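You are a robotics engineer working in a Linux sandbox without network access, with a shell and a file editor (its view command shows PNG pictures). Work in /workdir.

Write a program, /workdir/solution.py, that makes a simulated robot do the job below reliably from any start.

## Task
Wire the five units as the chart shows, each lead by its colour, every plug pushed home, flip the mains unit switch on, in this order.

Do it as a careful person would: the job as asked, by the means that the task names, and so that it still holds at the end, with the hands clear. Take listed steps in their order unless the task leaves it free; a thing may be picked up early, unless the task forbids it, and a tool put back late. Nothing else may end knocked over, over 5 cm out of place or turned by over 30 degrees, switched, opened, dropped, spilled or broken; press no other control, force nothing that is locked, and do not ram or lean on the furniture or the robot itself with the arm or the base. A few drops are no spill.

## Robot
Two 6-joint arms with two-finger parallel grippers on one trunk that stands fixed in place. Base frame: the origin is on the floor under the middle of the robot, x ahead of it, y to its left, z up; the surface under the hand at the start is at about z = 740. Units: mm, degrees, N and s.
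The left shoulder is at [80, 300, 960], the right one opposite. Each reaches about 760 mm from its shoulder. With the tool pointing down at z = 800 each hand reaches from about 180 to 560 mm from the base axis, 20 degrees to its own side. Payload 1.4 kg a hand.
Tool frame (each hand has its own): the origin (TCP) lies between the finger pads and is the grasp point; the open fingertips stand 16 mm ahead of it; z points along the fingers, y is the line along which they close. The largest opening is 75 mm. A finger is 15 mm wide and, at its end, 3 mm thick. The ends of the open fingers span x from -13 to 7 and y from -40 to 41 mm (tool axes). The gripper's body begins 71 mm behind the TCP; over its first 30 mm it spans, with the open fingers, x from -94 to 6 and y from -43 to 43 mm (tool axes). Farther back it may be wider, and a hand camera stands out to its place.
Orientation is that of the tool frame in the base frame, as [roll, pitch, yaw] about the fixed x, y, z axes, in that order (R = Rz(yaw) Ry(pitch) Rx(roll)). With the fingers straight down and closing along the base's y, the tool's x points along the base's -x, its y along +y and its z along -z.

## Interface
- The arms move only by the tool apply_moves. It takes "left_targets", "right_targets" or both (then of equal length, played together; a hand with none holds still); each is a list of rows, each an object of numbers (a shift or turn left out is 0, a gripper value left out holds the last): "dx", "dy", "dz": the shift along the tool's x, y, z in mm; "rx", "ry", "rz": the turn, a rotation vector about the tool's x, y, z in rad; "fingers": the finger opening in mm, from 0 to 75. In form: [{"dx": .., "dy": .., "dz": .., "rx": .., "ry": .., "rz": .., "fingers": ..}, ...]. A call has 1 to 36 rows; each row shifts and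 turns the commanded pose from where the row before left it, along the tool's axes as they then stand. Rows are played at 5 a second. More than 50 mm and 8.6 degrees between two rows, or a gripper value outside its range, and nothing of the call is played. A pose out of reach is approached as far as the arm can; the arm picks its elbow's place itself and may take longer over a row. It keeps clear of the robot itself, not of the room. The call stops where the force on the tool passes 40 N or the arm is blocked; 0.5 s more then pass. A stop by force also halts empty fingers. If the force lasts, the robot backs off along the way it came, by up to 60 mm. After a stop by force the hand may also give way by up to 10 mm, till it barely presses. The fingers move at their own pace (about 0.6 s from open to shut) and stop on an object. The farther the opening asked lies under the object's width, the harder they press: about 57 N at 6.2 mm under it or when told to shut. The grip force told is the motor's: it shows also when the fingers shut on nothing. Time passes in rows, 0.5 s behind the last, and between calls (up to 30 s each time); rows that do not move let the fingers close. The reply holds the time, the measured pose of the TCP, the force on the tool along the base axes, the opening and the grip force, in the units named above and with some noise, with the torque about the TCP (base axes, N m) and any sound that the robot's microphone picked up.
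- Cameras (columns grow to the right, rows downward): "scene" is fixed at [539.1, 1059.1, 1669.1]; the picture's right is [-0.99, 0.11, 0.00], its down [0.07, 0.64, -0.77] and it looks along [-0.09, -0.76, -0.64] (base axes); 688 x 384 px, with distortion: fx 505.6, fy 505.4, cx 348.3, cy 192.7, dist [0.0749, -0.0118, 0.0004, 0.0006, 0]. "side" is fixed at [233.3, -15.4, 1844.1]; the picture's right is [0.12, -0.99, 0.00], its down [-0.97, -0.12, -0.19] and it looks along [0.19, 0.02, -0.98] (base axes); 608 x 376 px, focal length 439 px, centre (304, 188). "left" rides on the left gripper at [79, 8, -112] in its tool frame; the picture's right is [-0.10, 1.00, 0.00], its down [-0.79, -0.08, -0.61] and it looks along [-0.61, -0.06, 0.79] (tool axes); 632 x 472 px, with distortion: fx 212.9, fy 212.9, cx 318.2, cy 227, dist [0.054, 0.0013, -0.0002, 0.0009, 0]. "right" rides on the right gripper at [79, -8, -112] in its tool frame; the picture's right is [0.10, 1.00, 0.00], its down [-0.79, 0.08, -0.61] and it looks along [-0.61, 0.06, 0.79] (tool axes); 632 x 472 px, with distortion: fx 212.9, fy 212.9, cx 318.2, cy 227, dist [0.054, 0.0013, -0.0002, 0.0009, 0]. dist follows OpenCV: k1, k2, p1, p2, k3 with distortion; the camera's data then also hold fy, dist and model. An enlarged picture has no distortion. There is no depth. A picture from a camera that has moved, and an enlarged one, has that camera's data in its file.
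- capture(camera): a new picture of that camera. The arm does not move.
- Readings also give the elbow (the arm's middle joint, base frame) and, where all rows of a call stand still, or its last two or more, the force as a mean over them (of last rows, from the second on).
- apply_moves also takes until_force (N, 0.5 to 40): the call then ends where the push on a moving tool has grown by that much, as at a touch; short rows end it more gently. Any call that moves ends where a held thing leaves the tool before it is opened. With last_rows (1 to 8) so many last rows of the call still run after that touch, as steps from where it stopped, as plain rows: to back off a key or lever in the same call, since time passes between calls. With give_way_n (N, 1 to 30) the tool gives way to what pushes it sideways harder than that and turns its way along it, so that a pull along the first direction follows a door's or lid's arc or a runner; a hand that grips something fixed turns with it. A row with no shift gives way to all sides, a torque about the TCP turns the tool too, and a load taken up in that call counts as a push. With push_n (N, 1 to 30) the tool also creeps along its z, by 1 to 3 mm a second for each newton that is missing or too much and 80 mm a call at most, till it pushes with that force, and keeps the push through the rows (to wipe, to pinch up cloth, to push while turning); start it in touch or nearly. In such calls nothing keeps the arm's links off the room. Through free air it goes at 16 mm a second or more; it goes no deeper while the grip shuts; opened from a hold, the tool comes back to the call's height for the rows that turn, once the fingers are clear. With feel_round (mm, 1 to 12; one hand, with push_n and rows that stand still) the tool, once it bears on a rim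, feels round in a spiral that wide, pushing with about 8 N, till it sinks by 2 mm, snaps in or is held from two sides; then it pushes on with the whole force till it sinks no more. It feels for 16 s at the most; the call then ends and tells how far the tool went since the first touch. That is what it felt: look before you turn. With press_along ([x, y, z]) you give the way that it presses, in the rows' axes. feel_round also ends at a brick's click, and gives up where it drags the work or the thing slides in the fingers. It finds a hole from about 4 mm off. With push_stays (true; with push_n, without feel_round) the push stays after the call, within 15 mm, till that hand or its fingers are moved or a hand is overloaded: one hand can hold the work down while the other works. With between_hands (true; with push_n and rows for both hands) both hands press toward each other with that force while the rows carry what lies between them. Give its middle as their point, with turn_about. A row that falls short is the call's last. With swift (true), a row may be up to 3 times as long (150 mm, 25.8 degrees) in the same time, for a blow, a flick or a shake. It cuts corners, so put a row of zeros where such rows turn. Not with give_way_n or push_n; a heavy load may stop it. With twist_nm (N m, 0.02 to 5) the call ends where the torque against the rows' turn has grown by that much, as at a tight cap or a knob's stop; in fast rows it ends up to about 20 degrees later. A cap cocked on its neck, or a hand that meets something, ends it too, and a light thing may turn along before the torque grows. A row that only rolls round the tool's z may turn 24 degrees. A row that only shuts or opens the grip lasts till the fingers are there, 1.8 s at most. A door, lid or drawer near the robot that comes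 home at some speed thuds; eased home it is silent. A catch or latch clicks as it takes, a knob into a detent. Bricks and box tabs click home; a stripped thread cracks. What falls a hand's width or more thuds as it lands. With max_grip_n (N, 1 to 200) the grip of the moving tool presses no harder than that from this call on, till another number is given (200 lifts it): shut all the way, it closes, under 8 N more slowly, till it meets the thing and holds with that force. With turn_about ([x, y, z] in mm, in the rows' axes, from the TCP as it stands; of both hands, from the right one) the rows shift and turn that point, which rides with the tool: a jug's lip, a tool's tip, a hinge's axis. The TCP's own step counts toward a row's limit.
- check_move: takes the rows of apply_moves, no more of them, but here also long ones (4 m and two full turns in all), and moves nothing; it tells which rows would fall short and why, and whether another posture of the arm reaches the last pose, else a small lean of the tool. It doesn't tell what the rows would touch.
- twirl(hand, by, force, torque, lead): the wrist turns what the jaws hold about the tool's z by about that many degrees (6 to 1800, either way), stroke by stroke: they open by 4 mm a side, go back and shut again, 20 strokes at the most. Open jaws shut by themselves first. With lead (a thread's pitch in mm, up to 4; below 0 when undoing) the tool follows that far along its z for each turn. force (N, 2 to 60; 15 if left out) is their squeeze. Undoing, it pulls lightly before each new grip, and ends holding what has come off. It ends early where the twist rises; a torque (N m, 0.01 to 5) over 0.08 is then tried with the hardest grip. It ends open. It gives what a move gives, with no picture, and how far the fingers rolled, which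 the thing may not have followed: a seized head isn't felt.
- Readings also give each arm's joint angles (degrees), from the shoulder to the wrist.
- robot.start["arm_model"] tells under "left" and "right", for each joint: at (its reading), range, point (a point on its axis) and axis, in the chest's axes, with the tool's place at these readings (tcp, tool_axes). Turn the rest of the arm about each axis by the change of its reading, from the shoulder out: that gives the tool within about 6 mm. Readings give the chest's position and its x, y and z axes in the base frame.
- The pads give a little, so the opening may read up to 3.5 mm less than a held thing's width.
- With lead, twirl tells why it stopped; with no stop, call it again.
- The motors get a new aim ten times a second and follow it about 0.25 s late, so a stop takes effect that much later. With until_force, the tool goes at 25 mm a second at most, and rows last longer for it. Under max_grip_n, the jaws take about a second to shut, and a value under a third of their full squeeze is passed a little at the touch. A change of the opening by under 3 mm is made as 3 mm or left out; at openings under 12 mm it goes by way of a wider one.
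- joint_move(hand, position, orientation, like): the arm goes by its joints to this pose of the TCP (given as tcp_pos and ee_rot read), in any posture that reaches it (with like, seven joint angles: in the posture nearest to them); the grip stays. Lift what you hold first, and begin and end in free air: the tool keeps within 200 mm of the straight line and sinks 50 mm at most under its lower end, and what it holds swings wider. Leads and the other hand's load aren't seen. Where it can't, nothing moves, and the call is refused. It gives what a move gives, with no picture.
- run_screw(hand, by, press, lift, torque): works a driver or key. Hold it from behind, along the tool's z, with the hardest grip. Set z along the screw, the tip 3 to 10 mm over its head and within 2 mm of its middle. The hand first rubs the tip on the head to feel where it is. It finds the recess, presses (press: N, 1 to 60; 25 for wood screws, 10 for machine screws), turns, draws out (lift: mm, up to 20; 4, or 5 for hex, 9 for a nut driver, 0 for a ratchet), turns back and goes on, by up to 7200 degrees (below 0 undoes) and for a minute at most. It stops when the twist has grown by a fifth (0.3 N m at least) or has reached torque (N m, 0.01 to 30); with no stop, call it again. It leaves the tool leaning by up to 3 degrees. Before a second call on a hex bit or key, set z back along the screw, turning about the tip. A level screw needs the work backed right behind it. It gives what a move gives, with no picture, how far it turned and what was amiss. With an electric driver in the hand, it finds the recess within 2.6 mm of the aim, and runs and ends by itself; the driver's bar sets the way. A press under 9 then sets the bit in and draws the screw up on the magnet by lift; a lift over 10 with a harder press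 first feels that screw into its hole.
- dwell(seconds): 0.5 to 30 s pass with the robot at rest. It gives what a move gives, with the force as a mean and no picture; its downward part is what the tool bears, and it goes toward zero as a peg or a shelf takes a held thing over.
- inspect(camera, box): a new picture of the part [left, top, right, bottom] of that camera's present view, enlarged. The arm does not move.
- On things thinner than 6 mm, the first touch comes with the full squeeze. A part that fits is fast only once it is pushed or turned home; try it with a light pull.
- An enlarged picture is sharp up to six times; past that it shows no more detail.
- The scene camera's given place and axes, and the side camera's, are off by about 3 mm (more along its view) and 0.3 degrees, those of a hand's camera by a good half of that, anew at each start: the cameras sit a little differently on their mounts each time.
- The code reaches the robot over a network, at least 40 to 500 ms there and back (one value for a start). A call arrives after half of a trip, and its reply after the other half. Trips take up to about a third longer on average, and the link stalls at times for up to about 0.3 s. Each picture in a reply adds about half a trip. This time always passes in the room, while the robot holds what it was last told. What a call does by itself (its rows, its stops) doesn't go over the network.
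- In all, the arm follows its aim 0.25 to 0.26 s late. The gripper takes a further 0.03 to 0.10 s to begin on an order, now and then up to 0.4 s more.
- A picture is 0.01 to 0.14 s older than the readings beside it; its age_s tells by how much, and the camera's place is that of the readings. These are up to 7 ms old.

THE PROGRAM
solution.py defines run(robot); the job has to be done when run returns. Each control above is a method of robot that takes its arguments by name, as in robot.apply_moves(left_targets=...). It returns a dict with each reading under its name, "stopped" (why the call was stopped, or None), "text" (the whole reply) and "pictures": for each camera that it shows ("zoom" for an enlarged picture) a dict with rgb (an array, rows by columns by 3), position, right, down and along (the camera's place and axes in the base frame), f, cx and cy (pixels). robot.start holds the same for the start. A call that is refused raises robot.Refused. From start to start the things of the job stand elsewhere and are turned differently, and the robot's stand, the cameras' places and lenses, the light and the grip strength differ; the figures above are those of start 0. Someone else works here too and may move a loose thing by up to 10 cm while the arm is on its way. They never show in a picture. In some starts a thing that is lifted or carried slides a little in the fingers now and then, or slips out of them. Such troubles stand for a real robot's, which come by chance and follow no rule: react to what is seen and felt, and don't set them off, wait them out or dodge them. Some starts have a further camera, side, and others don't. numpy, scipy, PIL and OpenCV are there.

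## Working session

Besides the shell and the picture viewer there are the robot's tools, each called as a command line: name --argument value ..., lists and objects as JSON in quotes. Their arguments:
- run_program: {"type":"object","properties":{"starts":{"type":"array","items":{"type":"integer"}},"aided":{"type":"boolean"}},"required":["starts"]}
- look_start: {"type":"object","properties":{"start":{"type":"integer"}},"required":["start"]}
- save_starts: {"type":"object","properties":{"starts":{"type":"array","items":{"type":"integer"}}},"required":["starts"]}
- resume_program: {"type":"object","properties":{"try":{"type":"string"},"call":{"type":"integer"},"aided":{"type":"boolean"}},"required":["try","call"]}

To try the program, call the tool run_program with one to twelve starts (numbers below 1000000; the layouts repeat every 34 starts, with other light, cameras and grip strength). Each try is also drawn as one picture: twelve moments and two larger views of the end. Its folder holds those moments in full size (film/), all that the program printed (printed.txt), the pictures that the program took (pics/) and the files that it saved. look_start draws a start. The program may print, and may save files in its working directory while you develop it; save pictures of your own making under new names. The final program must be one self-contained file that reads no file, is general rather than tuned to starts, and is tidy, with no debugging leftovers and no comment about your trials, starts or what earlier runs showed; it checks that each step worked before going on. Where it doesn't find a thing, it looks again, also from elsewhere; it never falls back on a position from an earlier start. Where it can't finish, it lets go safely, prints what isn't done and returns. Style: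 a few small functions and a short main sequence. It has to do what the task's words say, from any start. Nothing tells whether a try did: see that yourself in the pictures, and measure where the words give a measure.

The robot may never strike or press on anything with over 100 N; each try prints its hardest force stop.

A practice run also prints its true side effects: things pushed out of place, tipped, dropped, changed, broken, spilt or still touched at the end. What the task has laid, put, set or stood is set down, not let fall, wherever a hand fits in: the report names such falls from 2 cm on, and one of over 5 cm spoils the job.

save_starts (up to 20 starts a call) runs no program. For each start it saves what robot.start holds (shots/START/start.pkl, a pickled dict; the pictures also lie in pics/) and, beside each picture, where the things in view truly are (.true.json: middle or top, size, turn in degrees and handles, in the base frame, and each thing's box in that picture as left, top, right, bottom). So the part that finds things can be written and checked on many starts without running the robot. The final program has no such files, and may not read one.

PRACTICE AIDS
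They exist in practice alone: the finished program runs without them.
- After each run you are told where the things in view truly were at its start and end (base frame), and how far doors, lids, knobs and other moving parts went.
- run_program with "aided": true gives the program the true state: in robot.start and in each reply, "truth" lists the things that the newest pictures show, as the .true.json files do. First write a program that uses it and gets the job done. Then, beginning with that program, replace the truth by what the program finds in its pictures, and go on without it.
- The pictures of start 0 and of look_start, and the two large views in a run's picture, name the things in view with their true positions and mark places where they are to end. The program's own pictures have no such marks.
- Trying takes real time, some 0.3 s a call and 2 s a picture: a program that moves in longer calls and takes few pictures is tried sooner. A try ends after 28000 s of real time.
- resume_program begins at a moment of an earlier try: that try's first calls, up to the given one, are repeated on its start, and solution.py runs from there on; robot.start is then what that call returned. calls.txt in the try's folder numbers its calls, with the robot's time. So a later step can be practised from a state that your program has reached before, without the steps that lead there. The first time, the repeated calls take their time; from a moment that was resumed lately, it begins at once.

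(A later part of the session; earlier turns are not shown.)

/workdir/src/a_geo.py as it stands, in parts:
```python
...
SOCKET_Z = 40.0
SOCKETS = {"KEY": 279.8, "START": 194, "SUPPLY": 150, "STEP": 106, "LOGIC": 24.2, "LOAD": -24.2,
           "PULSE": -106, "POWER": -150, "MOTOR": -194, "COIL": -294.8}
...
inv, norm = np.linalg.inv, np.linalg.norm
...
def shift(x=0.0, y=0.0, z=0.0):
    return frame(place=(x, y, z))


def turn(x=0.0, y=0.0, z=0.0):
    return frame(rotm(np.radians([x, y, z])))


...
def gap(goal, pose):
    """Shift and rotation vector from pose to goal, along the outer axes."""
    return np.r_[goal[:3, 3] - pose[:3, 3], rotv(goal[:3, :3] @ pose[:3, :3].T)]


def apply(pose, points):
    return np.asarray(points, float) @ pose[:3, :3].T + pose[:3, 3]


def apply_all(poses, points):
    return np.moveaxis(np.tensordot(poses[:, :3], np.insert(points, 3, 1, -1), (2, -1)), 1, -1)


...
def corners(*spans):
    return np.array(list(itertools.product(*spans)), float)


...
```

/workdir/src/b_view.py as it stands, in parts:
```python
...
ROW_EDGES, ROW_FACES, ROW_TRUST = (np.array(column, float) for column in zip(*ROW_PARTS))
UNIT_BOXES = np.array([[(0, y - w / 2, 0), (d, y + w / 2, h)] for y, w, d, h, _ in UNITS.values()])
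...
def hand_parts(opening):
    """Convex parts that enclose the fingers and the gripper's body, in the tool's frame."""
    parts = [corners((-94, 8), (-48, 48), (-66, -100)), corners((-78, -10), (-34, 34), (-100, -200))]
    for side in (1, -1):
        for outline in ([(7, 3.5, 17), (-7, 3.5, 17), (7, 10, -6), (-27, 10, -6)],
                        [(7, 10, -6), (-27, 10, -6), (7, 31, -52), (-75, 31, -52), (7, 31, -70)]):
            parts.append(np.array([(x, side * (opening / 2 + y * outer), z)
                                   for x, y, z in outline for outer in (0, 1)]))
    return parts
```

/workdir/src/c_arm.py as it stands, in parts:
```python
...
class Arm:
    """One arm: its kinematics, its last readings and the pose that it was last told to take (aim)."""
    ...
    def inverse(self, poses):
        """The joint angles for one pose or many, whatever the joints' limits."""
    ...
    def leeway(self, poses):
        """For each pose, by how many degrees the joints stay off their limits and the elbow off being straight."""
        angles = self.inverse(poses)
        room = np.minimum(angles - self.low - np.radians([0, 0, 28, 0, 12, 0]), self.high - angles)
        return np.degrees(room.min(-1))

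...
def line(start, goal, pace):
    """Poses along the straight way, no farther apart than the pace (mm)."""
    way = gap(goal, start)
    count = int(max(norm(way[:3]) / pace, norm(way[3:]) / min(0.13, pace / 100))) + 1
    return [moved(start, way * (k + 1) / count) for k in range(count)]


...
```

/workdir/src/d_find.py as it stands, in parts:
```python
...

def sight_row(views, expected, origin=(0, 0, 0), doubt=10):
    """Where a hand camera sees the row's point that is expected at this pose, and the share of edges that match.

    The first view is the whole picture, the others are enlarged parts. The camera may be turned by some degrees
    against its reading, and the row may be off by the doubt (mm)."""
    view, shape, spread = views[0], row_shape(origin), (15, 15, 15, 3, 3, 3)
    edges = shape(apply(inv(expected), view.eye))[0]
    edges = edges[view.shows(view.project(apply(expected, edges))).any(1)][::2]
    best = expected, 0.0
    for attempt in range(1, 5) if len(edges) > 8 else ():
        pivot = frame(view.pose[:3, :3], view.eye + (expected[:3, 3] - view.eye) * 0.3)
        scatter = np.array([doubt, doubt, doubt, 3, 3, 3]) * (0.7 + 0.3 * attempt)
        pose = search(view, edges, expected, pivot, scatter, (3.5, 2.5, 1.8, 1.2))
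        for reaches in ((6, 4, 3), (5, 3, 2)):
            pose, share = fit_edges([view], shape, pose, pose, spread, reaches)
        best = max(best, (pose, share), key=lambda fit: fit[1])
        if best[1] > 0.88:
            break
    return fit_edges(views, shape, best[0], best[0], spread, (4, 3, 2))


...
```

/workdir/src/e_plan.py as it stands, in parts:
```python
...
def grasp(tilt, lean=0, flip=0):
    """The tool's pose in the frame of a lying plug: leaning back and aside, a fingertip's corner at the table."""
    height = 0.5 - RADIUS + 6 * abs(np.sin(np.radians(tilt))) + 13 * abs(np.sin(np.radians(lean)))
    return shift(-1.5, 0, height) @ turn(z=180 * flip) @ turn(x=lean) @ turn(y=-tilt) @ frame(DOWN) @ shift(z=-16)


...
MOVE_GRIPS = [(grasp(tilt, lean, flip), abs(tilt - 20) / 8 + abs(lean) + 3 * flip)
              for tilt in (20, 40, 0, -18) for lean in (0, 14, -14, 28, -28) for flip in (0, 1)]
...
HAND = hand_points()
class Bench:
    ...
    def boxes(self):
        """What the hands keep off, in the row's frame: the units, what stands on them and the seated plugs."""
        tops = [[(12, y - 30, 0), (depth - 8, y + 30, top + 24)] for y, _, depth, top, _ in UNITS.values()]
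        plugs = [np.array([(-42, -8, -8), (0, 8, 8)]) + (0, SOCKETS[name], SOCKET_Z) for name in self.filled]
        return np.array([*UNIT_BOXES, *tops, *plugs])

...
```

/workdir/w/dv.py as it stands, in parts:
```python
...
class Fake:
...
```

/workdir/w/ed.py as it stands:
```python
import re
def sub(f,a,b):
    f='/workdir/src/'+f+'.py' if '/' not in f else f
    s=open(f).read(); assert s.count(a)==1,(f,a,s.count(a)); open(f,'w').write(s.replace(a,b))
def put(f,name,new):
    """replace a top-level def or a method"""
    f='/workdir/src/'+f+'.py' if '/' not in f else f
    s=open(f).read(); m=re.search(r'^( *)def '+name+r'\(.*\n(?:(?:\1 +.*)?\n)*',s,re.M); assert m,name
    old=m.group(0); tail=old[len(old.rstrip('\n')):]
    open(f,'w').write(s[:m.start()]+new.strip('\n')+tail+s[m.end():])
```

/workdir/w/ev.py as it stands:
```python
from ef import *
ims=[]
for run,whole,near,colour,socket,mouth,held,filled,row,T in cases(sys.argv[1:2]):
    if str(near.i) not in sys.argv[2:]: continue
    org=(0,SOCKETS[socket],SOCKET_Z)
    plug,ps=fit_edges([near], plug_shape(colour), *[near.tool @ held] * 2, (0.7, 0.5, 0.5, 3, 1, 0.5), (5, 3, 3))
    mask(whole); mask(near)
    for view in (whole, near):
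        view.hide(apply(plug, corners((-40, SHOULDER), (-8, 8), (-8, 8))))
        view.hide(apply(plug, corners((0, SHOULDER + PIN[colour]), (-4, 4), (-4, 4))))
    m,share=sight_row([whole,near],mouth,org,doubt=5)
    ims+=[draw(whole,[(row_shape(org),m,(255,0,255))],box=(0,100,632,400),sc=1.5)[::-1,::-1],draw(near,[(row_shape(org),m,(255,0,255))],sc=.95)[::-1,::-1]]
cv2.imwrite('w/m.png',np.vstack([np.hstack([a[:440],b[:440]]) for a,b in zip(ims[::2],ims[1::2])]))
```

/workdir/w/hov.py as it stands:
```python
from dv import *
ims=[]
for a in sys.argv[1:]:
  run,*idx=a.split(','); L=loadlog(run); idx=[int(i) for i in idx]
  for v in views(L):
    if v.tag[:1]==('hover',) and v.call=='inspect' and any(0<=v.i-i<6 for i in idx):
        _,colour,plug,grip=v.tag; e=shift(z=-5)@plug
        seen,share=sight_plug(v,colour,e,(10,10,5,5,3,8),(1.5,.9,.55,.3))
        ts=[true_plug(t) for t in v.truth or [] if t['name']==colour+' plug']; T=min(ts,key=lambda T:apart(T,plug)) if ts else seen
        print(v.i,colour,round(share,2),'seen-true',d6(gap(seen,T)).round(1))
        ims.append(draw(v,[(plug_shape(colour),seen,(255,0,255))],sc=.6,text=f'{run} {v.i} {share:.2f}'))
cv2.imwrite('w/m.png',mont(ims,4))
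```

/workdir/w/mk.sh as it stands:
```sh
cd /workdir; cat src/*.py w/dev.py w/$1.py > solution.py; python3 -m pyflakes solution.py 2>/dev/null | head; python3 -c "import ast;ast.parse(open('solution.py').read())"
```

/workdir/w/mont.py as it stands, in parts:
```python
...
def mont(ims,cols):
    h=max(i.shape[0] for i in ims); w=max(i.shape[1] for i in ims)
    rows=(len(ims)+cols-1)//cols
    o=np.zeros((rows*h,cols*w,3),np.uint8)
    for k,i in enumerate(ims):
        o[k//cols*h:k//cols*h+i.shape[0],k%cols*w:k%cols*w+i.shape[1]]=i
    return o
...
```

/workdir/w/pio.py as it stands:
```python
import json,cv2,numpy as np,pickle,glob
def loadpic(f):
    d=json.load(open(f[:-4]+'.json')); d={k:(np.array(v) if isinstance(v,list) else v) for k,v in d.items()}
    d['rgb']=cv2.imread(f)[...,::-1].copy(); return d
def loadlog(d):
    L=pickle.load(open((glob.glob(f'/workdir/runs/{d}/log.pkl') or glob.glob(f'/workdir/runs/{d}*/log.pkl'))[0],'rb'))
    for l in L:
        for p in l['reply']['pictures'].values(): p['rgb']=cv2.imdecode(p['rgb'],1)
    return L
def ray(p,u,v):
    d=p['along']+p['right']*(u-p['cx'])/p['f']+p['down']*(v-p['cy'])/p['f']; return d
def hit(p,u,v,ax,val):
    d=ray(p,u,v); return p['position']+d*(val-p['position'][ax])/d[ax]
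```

View /workdir/w/m.png

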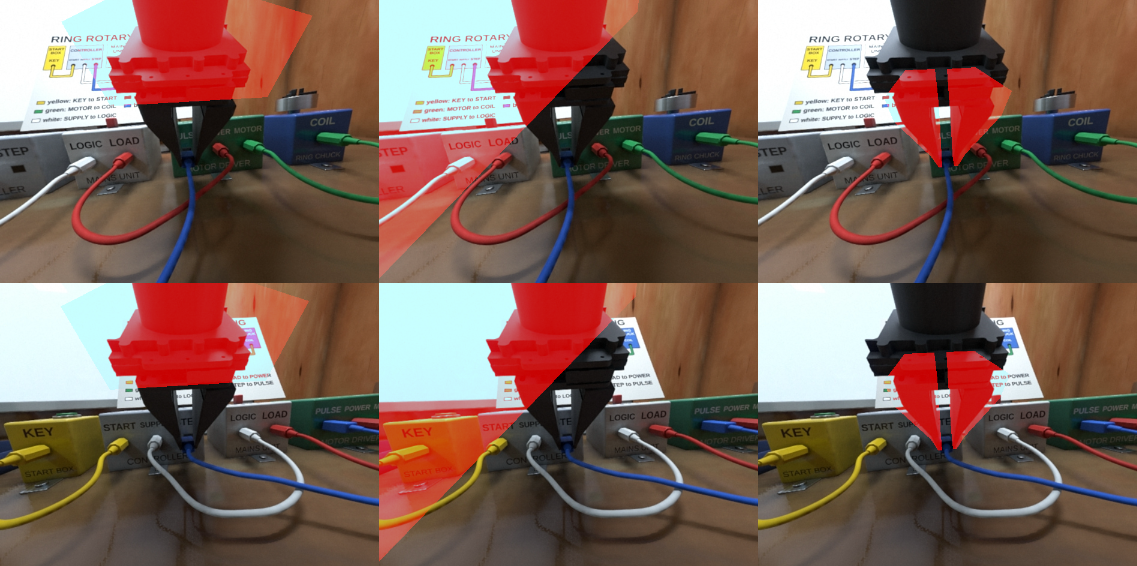

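```bash
cd /workdir; cat > /tmp/p.py <<'EOF'
import sys; sys.path.insert(0,'/workdir/w')
from ed import *
sub('b_view','''parts = [corners((-94, 8), (-48, 48), (-66, -100)), corners((-78, -10), (-34, 34), (-100, -200))]''','''parts = [corners((-94, 8), (-48, 48), (-66, -100))]''')
put('b_view','row_shape','''
def seated_boxes(filled):
    return [np.array([(-42, -8, -8), (0, 8, 8)]) + (0, SOCKETS[socket], SOCKET_Z) for socket in filled]


def row_shape(origin, filled):
    """A function that gives the row's edges as seen from an eye, about this origin, and how far each is trusted."""
    def shape(eye):
        middles = ROW_EDGES.mean(1)
        sight = eye + origin - middles
        sight = sight / norm(sight, axis=1, keepdims=True) + 1e-9
        seen = (ROW_FACES * sight[:, None]).sum(-1).max(1) > 0.12
        for low, high in [*(UNIT_BOXES + [(1, 1, -9), (-1, -1, -1)]), *seated_boxes(filled)]:
            a, b = (low - middles) / sight, (high - middles) / sight
            enter, leave = np.minimum(a, b).max(1), np.maximum(a, b).min(1)
            seen &= (enter > leave) | (leave < 0)
        return ROW_EDGES[seen] - origin, ROW_TRUST[seen]
    return shape
''')
sub('d_find','def sight_row(views, expected, origin=(0, 0, 0), doubt=10):','def sight_row(views, expected, origin=(0, 0, 0), filled=(), doubt=10):')
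sub('d_find','row_shape(origin), (15','row_shape(origin, filled), (15')
sub('e_plan','''        plugs = [np.array([(-42, -8, -8), (0, 8, 8)]) + (0, SOCKETS[name], SOCKET_Z) for name in self.filled]
        return np.array([*UNIT_BOXES, *tops, *plugs])''','''        return np.array([*UNIT_BOXES, *tops, *seated_boxes(self.filled)])''')
sub('/workdir/w/ef.py','mouth,org,doubt=5','mouth,org,filled,doubt=5')
sub('/workdir/w/ev.py','mouth,org,doubt=5','mouth,org,filled,doubt=5')
EOF
python3 /tmp/p.py; sed -i 's/row_shape(org)/row_shape(org,filled)/g' w/ev.py; export OMP_NUM_THREADS=1 OPENBLAS_NUM_THREADS=1; (python3 w/ef.py 016_start0 > /tmp/ef0.txt & python3 w/ef.py 016_start1 > /tmp/ef1.txt; wait); cat /tmp/ef0.txt /tmp/ef1.txt | paste - - 
```

```text
0 24 y START 0 0.93 [-37.   5.  -1.] [2.3 0.3 1.9]	0 27 y START 0 0.94 [-7. -0. -1.] [2.6 0.  0.4]
0 39 y START 0 0.92 [14. -1.  0.] [ 2.5  0.7 -0.5]	0 59 y KEY 1 0.92 [-36.   4.   1.] [ 0.8 -0.3  2.6]
0 62 y KEY 1 0.88 [-9.  1. -5.] [ 1.5 -0.   0.4]	0 73 y KEY 1 0.90 [13. -0.  0.] [-1.9  0.3  6.5]
0 93 g COIL 2 0.93 [-27.   3.  -5.] [2.2 1.5 2.3]	0 96 g COIL 2 0.94 [-4.  0.  0.] [ 3.3  0.5 -1.1]
0 110 g COIL 2 0.91 [29. -1.  0.] [ 0.9 -0.   6. ]	0 131 g MOTOR 3 0.92 [-29.   0.  -9.] [2.1 1.  1.5]
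0 134 g MOTOR 3 0.90 [-5.  0. -2.] [1.3 0.7 0.2]	0 145 g MOTOR 3 0.94 [30.  0.  0.] [ 3.1  0.  -0.9]
0 165 w SUPPLY 4 0.82 [-34.   2.  -1.] [0.8 2.  2.9]	0 168 w SUPPLY 4 0.90 [-7.  0. -4.] [-0.9  0.4  1.3]
0 176 w SUPPLY 4 0.85 [10. -0. -1.] [-0.1  1.   2.3]	0 197 w LOGIC 5 0.94 [-33.   5.  -3.] [1.3 0.7 2.4]
0 200 w LOGIC 5 0.93 [-7. -2. -0.] [0.9 0.  0.7]	0 211 w LOGIC 5 0.93 [ 9. -1.  1.] [ 0.7  0.9 -0.8]
0 232 r LOAD 6 0.92 [-29.  -0. -11.] [1.2 0.1 1.4]	0 235 r LOAD 6 0.89 [-7.  1.  2.] [2.1 0.6 0.2]
0 244 r LOAD 6 0.88 [10. -0.  0.] [ 1.9  0.5 -0.5]	0 265 r POWER 7 0.89 [-29.  -0.  -4.] [-0.   0.6  1.7]
0 268 r POWER 7 0.86 [-6.  1. -4.] [-1.2 -0.3  1. ]	0 276 r POWER 7 0.87 [10. -0.  0.] [ 0.8 -0.1  0.4]
0 297 b PULSE 8 0.84 [-27.   3.  -3.] [-1.2  0.4  1.7]	0 300 b PULSE 8 0.84 [-5.  1. -2.] [-1.3 -0.5  0.9]
0 310 b PULSE 8 0.72 [12. -1.  0.] [-0.3  0.6  0.3]	0 349 b STEP 9 0.78 [-32.   4.   1.] [-1.4 -0.2  1.1]
0 371 b STEP 9 0.85 [-31.   2.   0.] [-2.1  0.3  1.5]	0 374 b STEP 9 0.85 [-1.  2. -2.] [-1.3  0.3  0.8]
0 382 b STEP 9 0.85 [-1.  2. -1.] [-1.7  0.1  0.6]	0 385 b STEP 9 0.82 [-6.  1.  0.] [-1.7  0.1  0.1]
0 388 b STEP 9 0.83 [-2. -1. -3.] [-1.9  0.   1.3]	0 400 b STEP 9 0.87 [12. -0. -0.] [-0.7 -0.4  0.6]
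1 24 y KEY 0 0.93 [-30.  -2.  -7.] [-0.   1.6  1.8]	1 27 y KEY 0 0.91 [-8. -1. -4.] [0.2 0.7 0.5]
1 38 y KEY 0 0.89 [14. -0. -0.] [-0.3  1.3  1.5]	1 58 y START 1 0.93 [-33.   2.  -8.] [ 1.7 -0.1  0.9]
1 61 y START 1 0.91 [-6. -0. -2.] [ 0.5  0.3 -0.2]	1 71 y START 1 0.93 [14. -0. -0.] [1.9 0.5 0.1]
1 91 g MOTOR 2 0.91 [-29.  -4. -14.] [2.9 0.8 0.9]	1 94 g MOTOR 2 0.89 [-10.   0.  -3.] [3.5 0.8 0.1]
1 107 g MOTOR 2 0.93 [30.  0.  0.] [ 2.9  0.3 -1.8]	1 127 g COIL 3 0.94 [-27.  -2. -15.] [1.  1.1 1.7]
1 130 g COIL 3 0.93 [-5.  1. -3.] [1.1 0.2 0.8]	1 142 g COIL 3 0.89 [30. -1. -1.] [1.4 0.5 3.2]
1 163 w SUPPLY 4 0.89 [-33.   1.  -7.] [0.2 1.1 2.8]	1 166 w SUPPLY 4 0.92 [-5. -0. -4.] [0.1 0.4 0.5]
1 176 w SUPPLY 4 0.89 [10. -1.  0.] [0.1 1.1 0.2]	1 197 w LOGIC 5 0.92 [-31.   4.  -7.] [0.9 1.  1.6]
1 200 w LOGIC 5 0.84 [-8. -1. -4.] [1.3 0.1 1. ]	1 210 w LOGIC 5 0.84 [10. -1.  0.] [ 1.6  1.1 -0.3]
1 231 b PULSE 6 0.84 [-31.   6.  -6.] [-0.5  0.1 -0.9]	1 234 b PULSE 6 0.79 [-4. -0.  1.] [-1.5 -0.   0.3]
1 242 b PULSE 6 0.81 [12. -0.  0.] [-1.2  0.5 -0.5]	1 329 b STEP 7 0.87 [-30.   2.  -7.] [-1.4  0.5  2.1]
1 332 b STEP 7 0.84 [-5.  0. -4.] [-1.5  0.2  0.6]	1 342 b STEP 7 0.81 [11. -0. -0.] [-0.4  0.9  2.7]
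1 362 r POWER 8 0.86 [-26.  -4. -14.] [-0.3  0.8 -0. ]	1 365 r POWER 8 0.88 [-3.  0. -0.] [ 0.2 -0.4 -0.1]
1 377 r POWER 8 0.76 [ 9. -0. -0.] [ 4.3  1.  -9. ]	1 398 r LOAD 9 0.91 [-25.  -6. -15.] [-0.5  0.6  0.6]
1 401 r LOAD 9 0.93 [-7. -1. -5.] [ 0.8  0.7 -0. ]	1 410 r LOAD 9 0.89 [10.  0.  0.] [0.3 0.1 0.1]
```

```bash
cd /workdir; grep -h -B1 "HOME\|NO SNAP" runs/016_start[01]/printed.txt runs/014*/printed.txt runs/015*/printed.txt | grep fit | cut -c1-170 | head -44; grep -h settle runs/016_start0/printed.txt | head -12
```

```text
39 t64 fit 0.78 0.94 tip [17.2 -0.4 -1.2 -1.1  3.3 -1.4] dheld [ 0.9 -0.3 -1.7  1.4  6.1 -0.3] [([517.0, 234.0, 781.0], -91.0, 88)]
73 t124 fit 0.76 0.77 tip [14.2 -0.1 -0.7  1.3  4.4 -0.5] dheld [ 1.3 -0.7 -1.6  0.2  6.7 -0.1] [([516.0, 320.0, 781.0], -90.0, 88)]
110 t191 fit 0.77 0.94 tip [28.5 -0.1 -0.2  0.6  2.6 -0.8] dheld [ 0.7  0.4 -2.1 -0.8  6.7  0.2] [([524.0, -255.0, 780.0], -90.0, 90)]
145 t255 fit 0.89 0.85 tip [33.7  0.  -1.6  6.7  2.5 -0.2] dheld [ 1.3  0.  -1.7  3.4  6.8  0.5] [([525.0, -154.0, 780.0], -89.0, 90)]
176 t314 fit 0.7 0.77 tip [ 8.7  0.8  1.9  0.3 -2.4  0.3] dheld [-0.3 -0.  -0.3  0.   1.3  0.1] [([515.0, 190.0, 780.0], -90.0, 88)]
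211 t376 fit 0.8 0.91 tip [ 9.6 -0.2  0.2 -1.1 -2.2 -0.3] dheld [-0.3 -0.2  0.1 -0.6 -0.3  0. ] [([514.0, 64.0, 779.0], -91.0, 95)]
244 t435 fit 0.83 0.77 tip [11.1  0.5 -1.2 -0.7  2.7  0. ] dheld [ 0.  -0.  -0.5 -1.3  1.8  0.1] [([515.0, 16.0, 780.0], -90.0, 90)]
276 t497 fit 0.73 0.69 tip [10.6 -0.3  0.2  2.5 -1.9 -0.1] dheld [ 0.5 -0.2  0.   2.   1.1 -0.5] [([515.0, -110.0, 780.0], -89.0, 90)]
310 t561 fit 0.81 0.52 tip [14.5 -0.  -1.5 -1.  -0.5  0.8] dheld [-0.   0.1 -0.4  0.7  3.  -0.1] [([516.0, -67.0, 780.0], -88.0, 91)]
400 t727 fit 0.87 0.55 tip [ 7.4  0.6 -1.9  0.6 -1.1 -0.6] dheld [-0.7  0.2 -1.3  1.8  5.   0.6] [([516.0, 147.0, 781.0], -92.0, 87)]
38 t60 fit 0.67 0.89 tip [13.6  1.   1.7  1.5 -2.   0.8] dheld [-0.  -0.3 -0.4  0.6  0.5  0.5] [([517.0, 320.0, 780.0], -90.0, 89)]
71 t118 fit 0.88 0.93 tip [16.  -0.  -0.4 -8.3  1.3 -0.4] dheld [ 0.9 -0.1 -1.1 -7.9  4.6 -0.2] [([517.0, 234.0, 780.0], -90.0, 89)]
107 t182 fit 0.89 0.92 tip [32.7  0.4 -2.1  3.6  3.   1.3] dheld [-1.  -0.3 -0.5  0.5  4.7 -0. ] [([525.0, -154.0, 780.0], -89.0, 90)]
142 t242 fit 0.7 1.0 tip [29.   0.3  5.5 -0.3 -3.8  0.3] dheld [-0.2 -0.2 -0.1 -1.2 -0.4  0.3] [([525.0, -255.0, 780.0], -90.0, 89)]
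176 t301 fit 0.75 0.77 tip [10.5  0.1  0.3 -0.6 -1.6 -0.2] dheld [-0.1  0.2 -0.1 -0.1  0.5  0.1] [([515.0, 190.0, 780.0], -91.0, 90)]
210 t364 fit 0.7 0.85 tip [11.6  0.4 -0.7  0.7  2.9  0.4] dheld [-0.2  0.1 -0.5  0.9  2.4 -0.1] [([515.0, 64.0, 780.0], -90.0, 90)]
242 t420 fit 0.66 0.71 tip [11.8  0.1  1.6  2.9 -2.  -0.2] dheld [-0.3  0.4 -0.   2.8 -0.9 -0.3] [([516.0, -66.0, 780.0], -89.0, 91)]
342 t594 fit 0.76 0.63 tip [14.5 -0.5 -1.4 -0.7 -0.9 -3.3] dheld [ 0.5 -1.2 -0.5  0.3  3.8 -1. ] [([515.0, 146.0, 779.0], -90.0, 92)]
377 t659 fit 0.85 0.55 tip [ 8.7 -0.4 -2.6  1.7  4.3  1.5] dheld [ 1.9  0.5 -1.3 -0.3  4.   0.1] [([514.0, -110.0, 782.0], -89.0, 85)]
410 t722 fit 0.72 0.63 tip [ 9.5  0.2 -1.6  2.3  0.3  1.6] dheld [ 0.2 -0.1 -0.4  0.5  3.   0. ] [([515.0, 16.0, 780.0], -89.0, 90)]
22 t34   settle [-4.1  1.1 -3.5  0.1  0.6  0.1]
25 t40   settle [ 1.1 -1.   0.7  0.  -0.2 -0.3]
57 t96   settle [-1.8  0.7 -1.6  0.1  0.5  0.1]
60 t102   settle [-2.2 -1.5 -1.8  0.   0.3 -0.1]
91 t158   settle [-2.4  0.2 -1.7 -0.1  0.2  0. ]
94 t163   settle [ 0.6  0.9 -0.5 -0.   0.1 -0.1]
129 t227   settle [-2.6 -0.8 -4.4 -0.1  0.6  0.1]
132 t233   settle [-0.4  0.3 -0.3 -0.   0.  -0. ]
163 t293   settle [-1.9 -0.1 -2.7  0.2  0.4 -0.1]
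166 t298   settle [-1.4  1.1 -1.2  0.2  0.3  0. ]
195 t349   settle [-3.3  2.9 -4.5  0.3  0.5 -0.1]
198 t354   settle [-0.3 -2.1  1.8 -0.1 -0.2 -0.1]
```

```bash
cd /workdir; grep -h " take " runs/016_start[013]/printed.txt | awk '{$2="";print}' | sed 's/  */ /g' | paste - - | head -30; grep -h " take " runs/016_start2/printed.txt | sed -n 7,9p; grep -h " hover " runs/016_start[13]/printed.txt | awk '{$2="";print}' | sed 's/  */ /g' | paste - - | head -20
```

```text
19 take [ 2.12 -0.51 1.87 -0.32 -0.73 0.11] 13.0	54 take [ 3.65 -0.12 1.32 0.17 -0.44 -0.29] 12.7
88 take [ 2.76 1.14 -0.46 -0.08 -0.77 0.06] 12.7	126 take [ 1.9 1.07 -0.86 0.14 -0.41 0.06] 13.0
160 take [ 2.86 0.98 1.73 0.16 -0.62 -0.1 ] 13.0	192 take [ 1.62 -0.97 2.56 -0.33 -0.51 -0.15] 13.2
227 take [ 2.51 1.82 -0.44 0.37 -0.61 0.06] 13.0	260 take [ 3. -1.97 2.58 -0.83 -0.74 0.03] 13.0
292 take [ 1.01 0.06 1.71 -0.2 -0.02 0.05] 14.2	326 take [ 1.41 3.32 -0.85 0.8 -0.42 -0.08] 14.2
344 take [ 1.34 -2.51 2.55 -0.01 -0.5 -0.35] 14.4	366 take [ 3.93 -2.35 1.37 -0.3 -0.96 0.01] 13.9
19 take [ 2.92 -0.97 -2.68 -0.16 -0.52 -0.11] 12.9	53 take [ 2.8 -0.46 0.6 -0.05 -0.61 0.11] 13.3
86 take [ 0.73 1.71 -2.17 0.68 -0.18 0.3 ] 12.9	122 take [ 2.07 1.03 -1.79 0.21 -0.38 0.27] 12.8
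158 take [ 2.16 -1.44 -2.41 0.04 -0.3 0.05] 13.0	192 take [ 3.74 -0.3 -2.94 0.09 -0.62 -0.23] 12.8
226 take [ 1.55 -1.61 -2.4 -0.24 -0.3 0.03] 13.9	258 take [ 2.2 3.89 10.99 1.18 -0.55 0.05] 0.0
274 take [ 3.11 4.28 13.01 1.31 -0.56 0.02] 0.0	290 take [ 1.1 2.12 -0.97 0.37 -0.21 0.13] 14.1
307 take [ 2.26 1.45 -3.4 0.07 -0.27 0.25] 12.9	324 take [ 1.35 -2.85 -3.77 -0.26 -0.17 -0.23] 14.1
357 take [ 1.83 0.49 -1.94 0.22 -0.24 -0.21] 13.3	393 take [ 0.67 1.01 -2.17 0.24 -0.07 -0.07] 12.8
39 take [ 2.93 -0.14 0.1 -0.12 -0.78 0.23] 13.6	69 take [-0.98 1.42 10.66 0.53 0.14 -0.07] 9.0
86 take [ 2.46 -0.98 0.67 -0.15 -0.52 -0.04] 13.2	118 take [ 3.17 -0.56 1.17 0.06 -0.47 0.01] 13.2
156 take [ 1.94 -0.51 -0.85 -0. -0.25 0. ] 13.2	189 take [ 1.1 -0.1 -2.33 -0.05 -0.13 -0.11] 13.9
206 take [ 2.46 -0.93 1.31 -0.21 -0.42 0.04] 12.7	237 take [ 4.15 -0.14 -0.3 -0.08 -0.62 0.03] 12.9
271 take [ 1.51 -1.76 -0.63 -0.62 -0.35 -0.01] 14.1	308 take [ 1.71 -0.48 -0.56 0.04 -0.3 -0. ] 14.1
325 take [ 1.24 -1.48 -1.18 -0.06 -0.05 -0.17] 14.1	359 take [ 2.56 3.1 -0.05 0.58 -0.63 0.06] 13.0
421 take [ 1.02 1.3 -0.24 -0.04 -0.2 0.15] 13.2	454 take [ 2.36 0.31 -2.47 -0.1 -0.55 0.26] 13.2
471 take [-0.48 1.22 15.41 2.41 1.28 -0.71] 13.0	509 take [-10.39 -10.23 30.15 0.04 0.51 5.7 ] 0.0
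525 take [ 9.01 6.5 33.44 0.1 -0.1 -2.67] 0.0	541 take [ 8.87 4.13 30.69 -0.19 0.09 -3.32] 0.0
262 t501 take [ 5.5  -0.63 20.86  0.81 -1.33  0.87] 0.0
278 t530 take [ 3.19  2.31 19.71  1.3  -0.67  0.93] 0.0
294 t558 take [ 4.07  0.84 20.54  0.95 -0.89  0.85] 0.0
17 hover 0.95 [ 8.73 2.48 -0.03 -0.03 0.11 3.46]	51 hover 0.95 [ 3.91 -6.79 3.18 -3.14 -11.72 5.35]
84 hover 0.98 [13.1 1.35 6.95 2.49 -4.06 1.44]	120 hover 0.97 [-2.83 11.19 -0.72 1.12 0.91 1.16]
156 hover 0.86 [-0.82 4.34 3.1 -1.55 1.3 -3.01]	190 hover 0.9 [ 6.35 -4.55 1.03 -0.42 0.16 7.31]
224 hover 1.0 [-0.18 -1.82 4.88 -2.92 0.96 4.02]	256 hover 0.87 [10.62 15.22 9.1 7.38 -1.69 4.43]
272 hover 0.71 [ 4.16 21.06 7.58 -1.3 -6.28 -0.94]	288 hover 0.85 [ 3.25 16.83 10.85 -1.19 -5.07 5.6 ]
305 hover 0.98 [-12.8 -0.52 2.02 0.67 -0.59 3.75]	322 hover 0.99 [ 8.91 -3.6 0.96 -0.85 -0.6 3.17]
355 hover 1.0 [-2.5 7.45 2.43 -0.87 -0.63 1.26]	391 hover 0.97 [ 9.34 16.69 5.05 4.25 -1.15 0.42]
24 hover 0.49 [12.2 3.79 -3.13 11.15 19.25 7.36]	37 hover 0.96 [ 0.23 -0.69 7.7 -3.48 0.13 -1.48]
54 hover 0.4 [ 16.09 -2.8 -15.37 11.71 21.1 -3.25]	67 hover 0.95 [13.32 6.69 -2.07 -1.36 -5.35 10.05]
84 hover 0.89 [12.27 3.01 -1.69 -2.35 -5.24 4.12]	116 hover 0.88 [ 1.24 -4. -0.78 1.95 -1.26 -5.41]
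154 hover 0.83 [ 2.36 -2.52 8.04 -4.05 -0.33 2.05]	187 hover 0.82 [ 5.09 -4.44 3.55 3.33 -13.8 7.01]
204 hover 0.82 [12.24 2.05 -2.73 -2.88 -8.62 5.78]	235 hover 0.9 [ 3.44 2.73 1.79 -0.71 0.91 3.68]
269 hover 1.0 [ -4.62 -11.9 11.02 -3.32 1.89 6.98]	306 hover 1.0 [11.61 -1.33 2.26 0.83 -1.11 6.9 ]
323 hover 0.99 [ 7.83 -9.13 1.16 -6.46 -5.01 4.04]	357 hover 0.88 [ 0.34 10.23 7.83 2.23 -0.18 -6.7 ]
419 hover 0.93 [-4.71 12.48 5.73 3.89 0.17 -2.38]	452 hover 0.75 [ 4.55 -0.31 7.44 -26.84 7.13 -1.34]
469 hover 0.66 [ -2.87 9.35 -14.72 0.76 -0.23 1.04]	507 hover 0.98 [ 8.36 11.14 2.76 -8.57 -6.96 -7.43]
523 hover 0.91 [-9.05 -5.87 2.07 -8.4 -3.2 3.08]	539 hover 0.91 [-10.81 -4.06 4.02 -9.06 -2.33 3.68]
```

```bash
cd /workdir; python3 w/hov.py 016_start2,242,256,272 016_start3,20,51,64,503 016_start1,252
```

```text
246 red 0.9 seen-true [ -1.  -15.2   7.2  -9.1 -13.6  -2.6]
260 red 0.89 seen-true [  1.2 -13.4   0.4 -21.1  16.3 175.4]
276 red 0.59 seen-true [ -1.9 -16.9  -1.9   3.5  -1.6 175.8]
24 yellow 0.46 seen-true [ -23.7 -101.    -1.1    9.2   21.5  -17.4]
54 yellow 0.38 seen-true [ -4.1 -89.8 -16.9   6.3  20.9 -27.4]
67 yellow 0.95 seen-true [ 6.9 -0.3 -2.1 -1.1 -5.4  5.1]
507 red 0.96 seen-true [  0.9   6.6   4.3 -10.2  -3.3  -2.1]
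256 blue 0.92 seen-true [ 1.3 13.3  9.2  7.2 -0.5  4.1]
```

View /workdir/w/m.png

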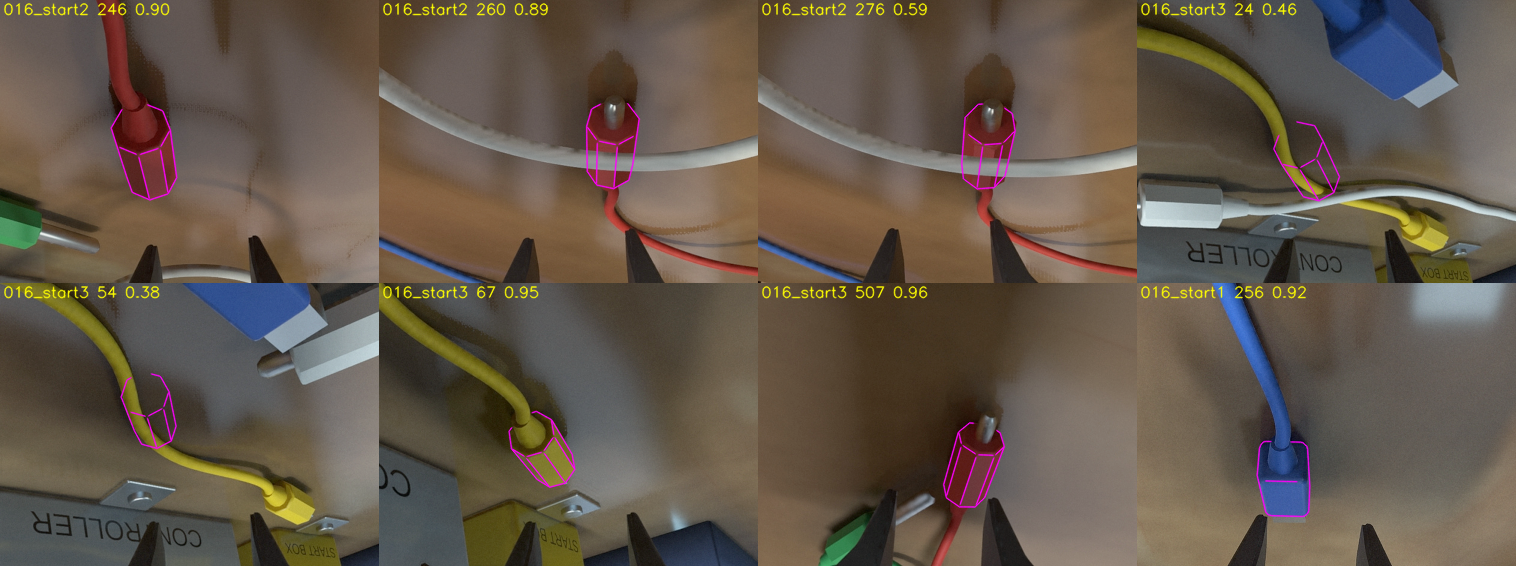

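```bash
cd /workdir; cat > w/ek.py <<'EOF'
def rows_of(arm,poses):
    rows=[];a=arm.aim
    for p in poses:
        rows.append(dict(zip(("dx","dy","dz","rx","ry","rz"),gap(inv(a)@p,np.eye(4)).tolist()))); a=p
    return rows
def main(robot):
    arms=[Arm(robot,'left'),Arm(robot,'right')]; arm=arms[1]
    plug=shift(284,-192,747)@turn(z=180)
    for lean in (28,-28):
        g=grasp(0,lean,1)
        r=robot.check_move(right_targets=rows_of(arm,[shift(z=z)@plug@g for z in (110,36,20,0,-11)]))
        print(lean,{k:v for k,v in r.items() if k!='pictures'})
    R=np.random.default_rng(1); out=[]
    while len(out)<260:
        arm=arms[1]
        plug=shift(R.uniform(200,380),R.uniform(-480,120),747)@turn(z=R.uniform(-180,180)); g=MOVE_GRIPS[R.integers(len(MOVE_GRIPS))][0] if R.random()<.6 else grasp(40)
        P=np.array([shift(z=z)@plug@g for z in (110,0)])
        if arm.leeway(P).min()<5: continue
        r=robot.check_move(right_targets=rows_of(arm,P)); out.append((P,r['text']))
    pickle.dump(out,open('chk.pkl','wb'))
EOF
sh w/mk.sh ek
```

```text
(no output)
```

run_program --starts '[3]' --aided true

```text
start 3: the program ran to its end; ended at 117 s after 262 calls; force stops 0; side effects: none; picture: runs/017_start3/film.png
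truly, at the start (base frame, mm): yellow lead middle [460.0, 147.0, 744.0]; yellow plug middle [491.0, 257.0, 747.0], turned -15.0 degrees; yellow plug middle [430.0, 38.0, 747.0], turned 164.0 degrees; green lead middle [472.0, -107.0, 744.0]; green plug middle [479.0, 23.0, 747.0], turned -3.0 degrees; green plug middle [465.0, -238.0, 747.0], turned 177.0 degrees; white lead middle [468.0, 264.0, 744.0]; white plug middle [436.0, 395.0, 747.0], turned 14.0 degrees; white plug middle [500.0, 134.0, 747.0], turned -165.0 degrees; red lead middle [336.0, -180.0, 744.0]; red plug middle [381.0, -53.0, 747.0], turned -20.0 degrees; red plug middle [293.0, -307.0, 747.0], turned 161.0 degrees; blue lead middle [380.0, -34.0, 743.0]; blue plug middle [410.0, 142.0, 747.0], turned -10.0 degrees; blue plug middle [350.0, -209.0, 747.0], turned 170.0 degrees; mains unit switch middle [573.0, 49.0, 828.0], slid to 0.0 (shut 0.0, open 18.0)
truly, at the end (base frame, mm): yellow lead middle [460.0, 147.0, 744.0]; yellow plug middle [491.0, 257.0, 747.0], turned -15.0 degrees; yellow plug middle [430.0, 38.0, 747.0], turned 164.0 degrees; green lead middle [472.0, -107.0, 744.0]; green plug middle [479.0, 23.0, 747.0], turned -3.0 degrees; green plug middle [465.0, -238.0, 747.0], turned 177.0 degrees; white lead middle [468.0, 264.0, 744.0]; white plug middle [436.0, 395.0, 747.0], turned 14.0 degrees; white plug middle [500.0, 134.0, 747.0], turned -165.0 degrees; red lead middle [336.0, -180.0, 744.0]; red plug middle [381.0, -53.0, 747.0], turned -20.0 degrees; red plug middle [293.0, -307.0, 747.0], turned 161.0 degrees; blue lead middle [380.0, -34.0, 743.0]; blue plug middle [410.0, 142.0, 747.0], turned -10.0 degrees; blue plug middle [350.0, -209.0, 747.0], turned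 170.0 degrees; mains unit switch middle [573.0, 49.0, 828.0], slid to 0.0 (shut 0.0, open 18.0)
truly, parts that move: mains unit switch slides from 0 (shut) to 18 (open) mm: 0 at the start, 0 to 0 on the way, 0 at the end
, 'truth': [{'name': 'yellow lead', 'centre': [460.0, 147.0, 744.0], 'corners': [[436.0, 60.0, 747.0], [436.0, 60.0, 747.0], [485.0, 234.0, 747.0], [485.0, 234.0, 747.0]], 'top_z': 747.0}, {'name': 'yellow plug', 'centre': [491.0, 257.0, 747.0], 'size': [14.0, 14.0, 50.0], 'yaw': -15.0, 'tilt': 90, 'foot_top_z': [740.0, 754.0]}, {'name': 'yellow plug', 'centre': [430.0, 38.0, 747.0], 'size': [14.0, 14.0, 50.0], 'yaw': 164.0, 'tilt': 90, 'foot_top_z': [740.0, 754.0]}, {'name': 'green lead', 'centre': [472.0, -107.0, 744.0], 'corners': [[477.0, -8.0, 747.0], [467.0, -207.0, 747.0], [467.0, -207.0, 747.0], [477.0, -8.0, 747.0]], 'top_z': 747.0}, {'name': 'green plug', 'centre': [479.0, 23.0, 747.0], 'size': [14.0, 14.0, 66.0], 'yaw': -3.0, 'tilt': 90, 'foot_top_z': [740.0, 754.0]}, {'name': 'green plug', 'centre': [465.0, -238.0, 747.0], 'size': [14.0, 14.0, 66.0], 'yaw': 177.0, 'tilt': 90, 'foot_top_z': [740.0, 754.0]}, {'name': 'white lead', 'centre': [468.0, 264.0, 744.0], 'corners': [[441.0, 375.0, 747.0], [495.0, 154.0, 748.0], [495.0, 154.0, 748.0], [441.0, 375.0, 747.0]], 'top_z': 748.0}, {'name': 'white plug', 'centre': [436.0, 395.0, 747.0], 'size': [14.0, 14.0, 46.0], 'yaw': 14.0, 'tilt': 90, 'foot_top_z': [740.0, 754.0]}, {'name': 'white plug', 'centre': [500.0, 134.0, 747.0], 'size': [14.0, 14.0, 46.0], 'yaw': -165.0, 'tilt': 89, 'foot_top_z': [740.0, 755.0]}, {'name': 'red lead', 'centre': [336.0, -180.0, 744.0], 'corners': [[299.0, -287.0, 747.0], [299.0, -287.0, 747.0], [374.0, -73.0, 748.0], [374.0, -73.0, 748.0]], 'top_z': 748.0}, {'name':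 'red plug', 'centre': [381.0, -53.0, 747.0], 'size': [14.0, 14.0, 46.0], 'yaw': -20.0, 'tilt': 89, 'foot_top_z': [740.0, 755.0]}, {'name': 'red plug', 'centre': [293.0, -307.0, 747.0], 'size': [14.0, 14.0, 46.0], 'yaw': 161.0, 'tilt': 90, 'foot_top_z': [740.0, 754.0]}, {'name': 'blue lead', 'centre': [380.0, -34.0, 743.0], 'corners': [[354.0, -187.0, 747.0], [354.0, -187.0, 747.0], [406.0, 120.0, 747.0], [406.0, 120.0, 747.0]], 'top_z': 747.0}, {'name': 'blue plug', 'centre': [410.0, 142.0, 747.0], 'size': [15.0, 14.0, 49.0], 'yaw': -10.0, 'tilt': 90, 'foot_top_z': [740.0, 754.0]}, {'name': 'blue plug', 'centre': [350.0, -209.0, 747.0], 'size': [15.0, 14.0, 49.0], 'yaw': 170.0, 'tilt': 90, 'foot_top_z': [740.0, 754.0]}, {'name': 'mains unit switch', 'centre': [573.0, 49.0, 828.0], 'handles': [[573.0, 49.0, 830.0]], 'moves': 'slides', 'axis': [0.0, -1.0, 0.0], 'now': 0.0, 'shut_open': [0.0, 18.0]}]}
real 66
```

```bash
cd /workdir; cut -c1-420 runs/017_start3/printed.txt | head -2; cat > w/t.py <<'EOF'
from dv import *
import re,collections
O=pickle.load(open('runs/017_start3/chk.pkl','rb')); L=loadlog('017'); arm=Arm(Fake(L),'right')
print(np.degrees(arm.low),np.degrees(arm.high),arm.points,arm.wrist)
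C=collections.Counter(re.sub(r'[-\d.]+','#',t)[:260] for P,t in O)
for k,v in C.most_common(8): print(v,k)
EOF
python3 w/t.py
```

```text
28 {'stopped': None, 'text': 'every row is in reach', 'every row is in reach': '', 'truth': [{'name': 'yellow lead', 'centre': [460.0, 147.0, 744.0], 'corners': [[436.0, 60.0, 747.0], [436.0, 60.0, 747.0], [485.0, 234.0, 747.0], [485.0, 234.0, 747.0]], 'top_z': 747.0}, {'name': 'yellow plug', 'centre': [491.0, 257.0, 747.0], 'size': [14.0, 14.0, 50.0], 'yaw': -15.0, 'tilt': 90, 'foot_top_z': [740.0, 754.0]}, {'name':
-28 {'stopped': None, 'text': 'every row is in reach', 'every row is in reach': '', 'truth': [{'name': 'yellow lead', 'centre': [460.0, 147.0, 744.0], 'corners': [[436.0, 60.0, 747.0], [436.0, 60.0, 747.0], [485.0, 234.0, 747.0], [485.0, 234.0, 747.0]], 'top_z': 747.0}, {'name': 'yellow plug', 'centre': [491.0, 257.0, 747.0], 'size': [14.0, 14.0, 50.0], 'yaw': -15.0, 'tilt': 90, 'foot_top_z': [740.0, 754.0]}, {'name'
[-148.  -88.    2.  -88.    2. -118.] [173. 118. 175.  88. 178. 118.] [[  59.9 -300.2  919.2]
 [  79.9 -300.1  960.1]
 [ 198.3 -299.4 1196.1]
 [ 440.4 -298.1 1125.3]
 [ 480.9 -297.9 1051.8]
 [ 441.9 -298.6 1016. ]] [ -43.99   -0.04 -166.3 ]
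188 every row is in reach
40 right hand would fall short: row # (row #: the arm would meet the robot's body; short by # mm and # degrees; no clear posture reaches the last pose from here; it does with the tool turned by [#, #, #] degrees about the base axes)
24 right hand would fall short: row # (row #: the arm would meet the robot's body; short by # mm and # degrees; no clear posture reaches the last pose from here)
3 right hand would fall short: row #, # (row #: the arm would meet the robot's body; short by # mm and # degrees; no clear posture reaches the last pose from here)
3 right hand would fall short: row # (row #: the arm would meet the robot's body; short by # mm and # degrees; another posture of the arm reaches the last pose)
2 right hand would fall short: row #, # (row #: the arm would meet the robot's body; short by # mm and # degrees; no clear posture reaches the last pose from here; it does with the tool turned by [#, #, #] degrees about the base axes)
```

```bash
cd /workdir; cat > w/t.py <<'EOF'
from dv import *
import re,collections
import matplotlib; matplotlib.use('Agg'); import matplotlib.pyplot as plt
O=pickle.load(open('runs/017_start3/chk.pkl','rb')); L=loadlog('017'); arm=Arm(Fake(L),'right')
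fig,ax=plt.subplots(2,3,figsize=(15,8))
for P,t in O:
    bad='short' in t; c='r' if bad else 'g'
    p=P[1]; cam=apply(p,(79,-8,-112)); H=apply(p,HAND); m=H[H[:,0].argmin()]; w=apply(p,arm.wrist); q=np.degrees(arm.inverse(p))
    ax[0,0].plot(cam[0],cam[2],c+'.'); ax[0,1].plot(m[0],m[2],c+'.'); ax[0,2].plot(w[0],w[2],c+'.')
    ax[1,0].plot(cam[0],cam[1],c+'.'); ax[1,1].plot(m[0],m[1],c+'.'); ax[1,2].plot(w[0],q[2],c+'.')
for a,t in zip(ax.ravel(),('cam x z','minx z','wrist x z','cam x y','minx y','wrist x elbow')): a.set_title(t); a.grid()
plt.tight_layout(); plt.savefig('w/m.png',dpi=80)
EOF
python3 w/t.py
```

```text
Traceback (most recent call last):
  File "/workdir/w/t.py", line 3, in <module>
    import matplotlib; matplotlib.use('Agg'); import matplotlib.pyplot as plt
    ^^^^^^^^^^^^^^^^^
ModuleNotFoundError: No module named 'matplotlib'
```

View /workdir/w/m.png

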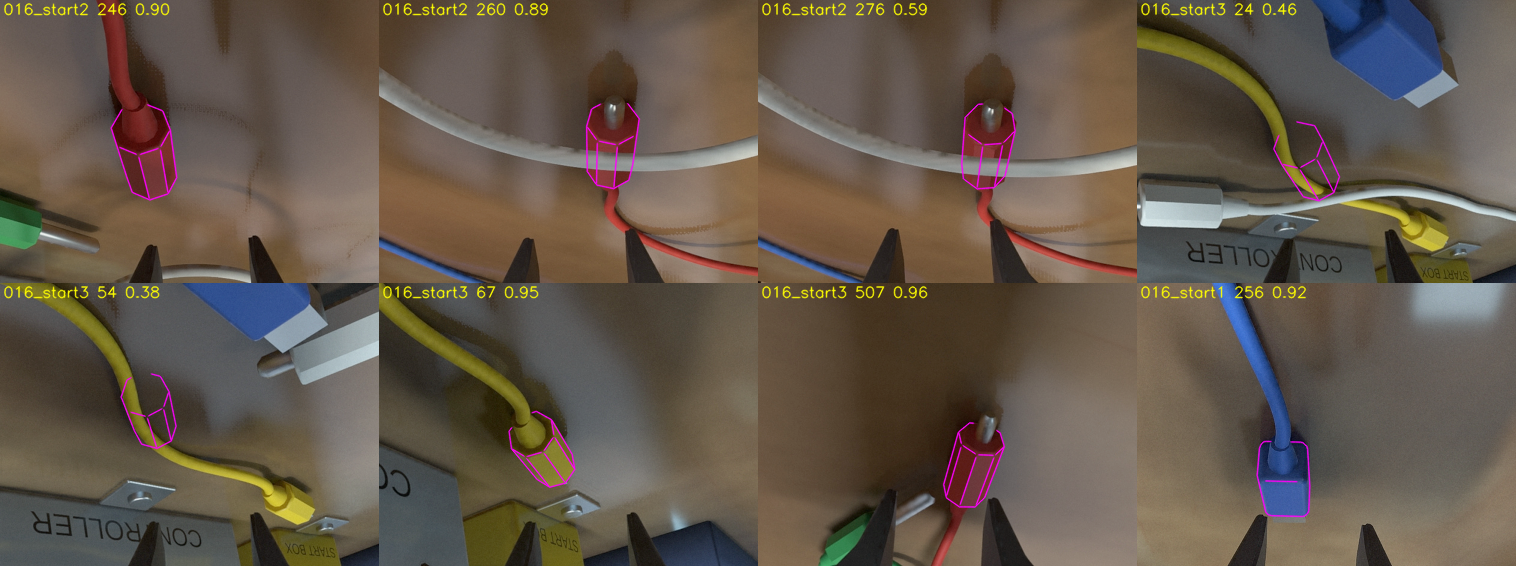

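```bash
cd /workdir; cat > w/t.py <<'EOF'
from dv import *
O=pickle.load(open('runs/017_start3/chk.pkl','rb')); L=loadlog('017'); arm=Arm(Fake(L),'right')
def plot(pts,bad,title):
    pts=np.array(pts); lo,hi=pts.min(0),pts.max(0); im=np.full((340,420,3),255,np.uint8)
    f=lambda p:(int(30+380*(p[0]-lo[0])/(hi[0]-lo[0])),int(320-300*(p[1]-lo[1])/(hi[1]-lo[1])))
    for x in range(-600,1200,50):
        if lo[0]<x<hi[0]: cv2.line(im,f((x,lo[1])),f((x,hi[1])),(220,)*3); cv2.putText(im,str(x),f((x,lo[1])),0,.35,0)
        if lo[1]<x<hi[1]: cv2.line(im,f((lo[0],x)),f((hi[0],x)),(220,)*3); cv2.putText(im,str(x),(0,f((0,x))[1]),0,.35,0)
    for p,b in zip(pts,bad): cv2.circle(im,f(p),2,(0,0,255) if b else (0,160,0),-1)
    cv2.putText(im,title,(150,12),0,.5,0); return im
bad=['short' in t for P,t in O]; P=np.array([P[1] for P,t in O])
cam=apply_all(P,np.array([[79.,-8,-112]]))[:,0]; H=apply_all(P,HAND); m=H[np.arange(len(H)),H[...,0].argmin(1)]; w=apply_all(P,arm.wrist[None])[:,0]
cv2.imwrite('w/m.png',mont([plot(cam[:,[0,2]],bad,'cam xz'),plot(m[:,[0,2]],bad,'min xz'),plot(w[:,[0,2]],bad,'wrist xz'),plot(cam[:,:2],bad,'cam xy'),plot(m[:,:2],bad,'min xy'),plot(w[:,:2],bad,'wrist xy')],3))
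EOF
python3 w/t.py
```

```text
(no output)
```

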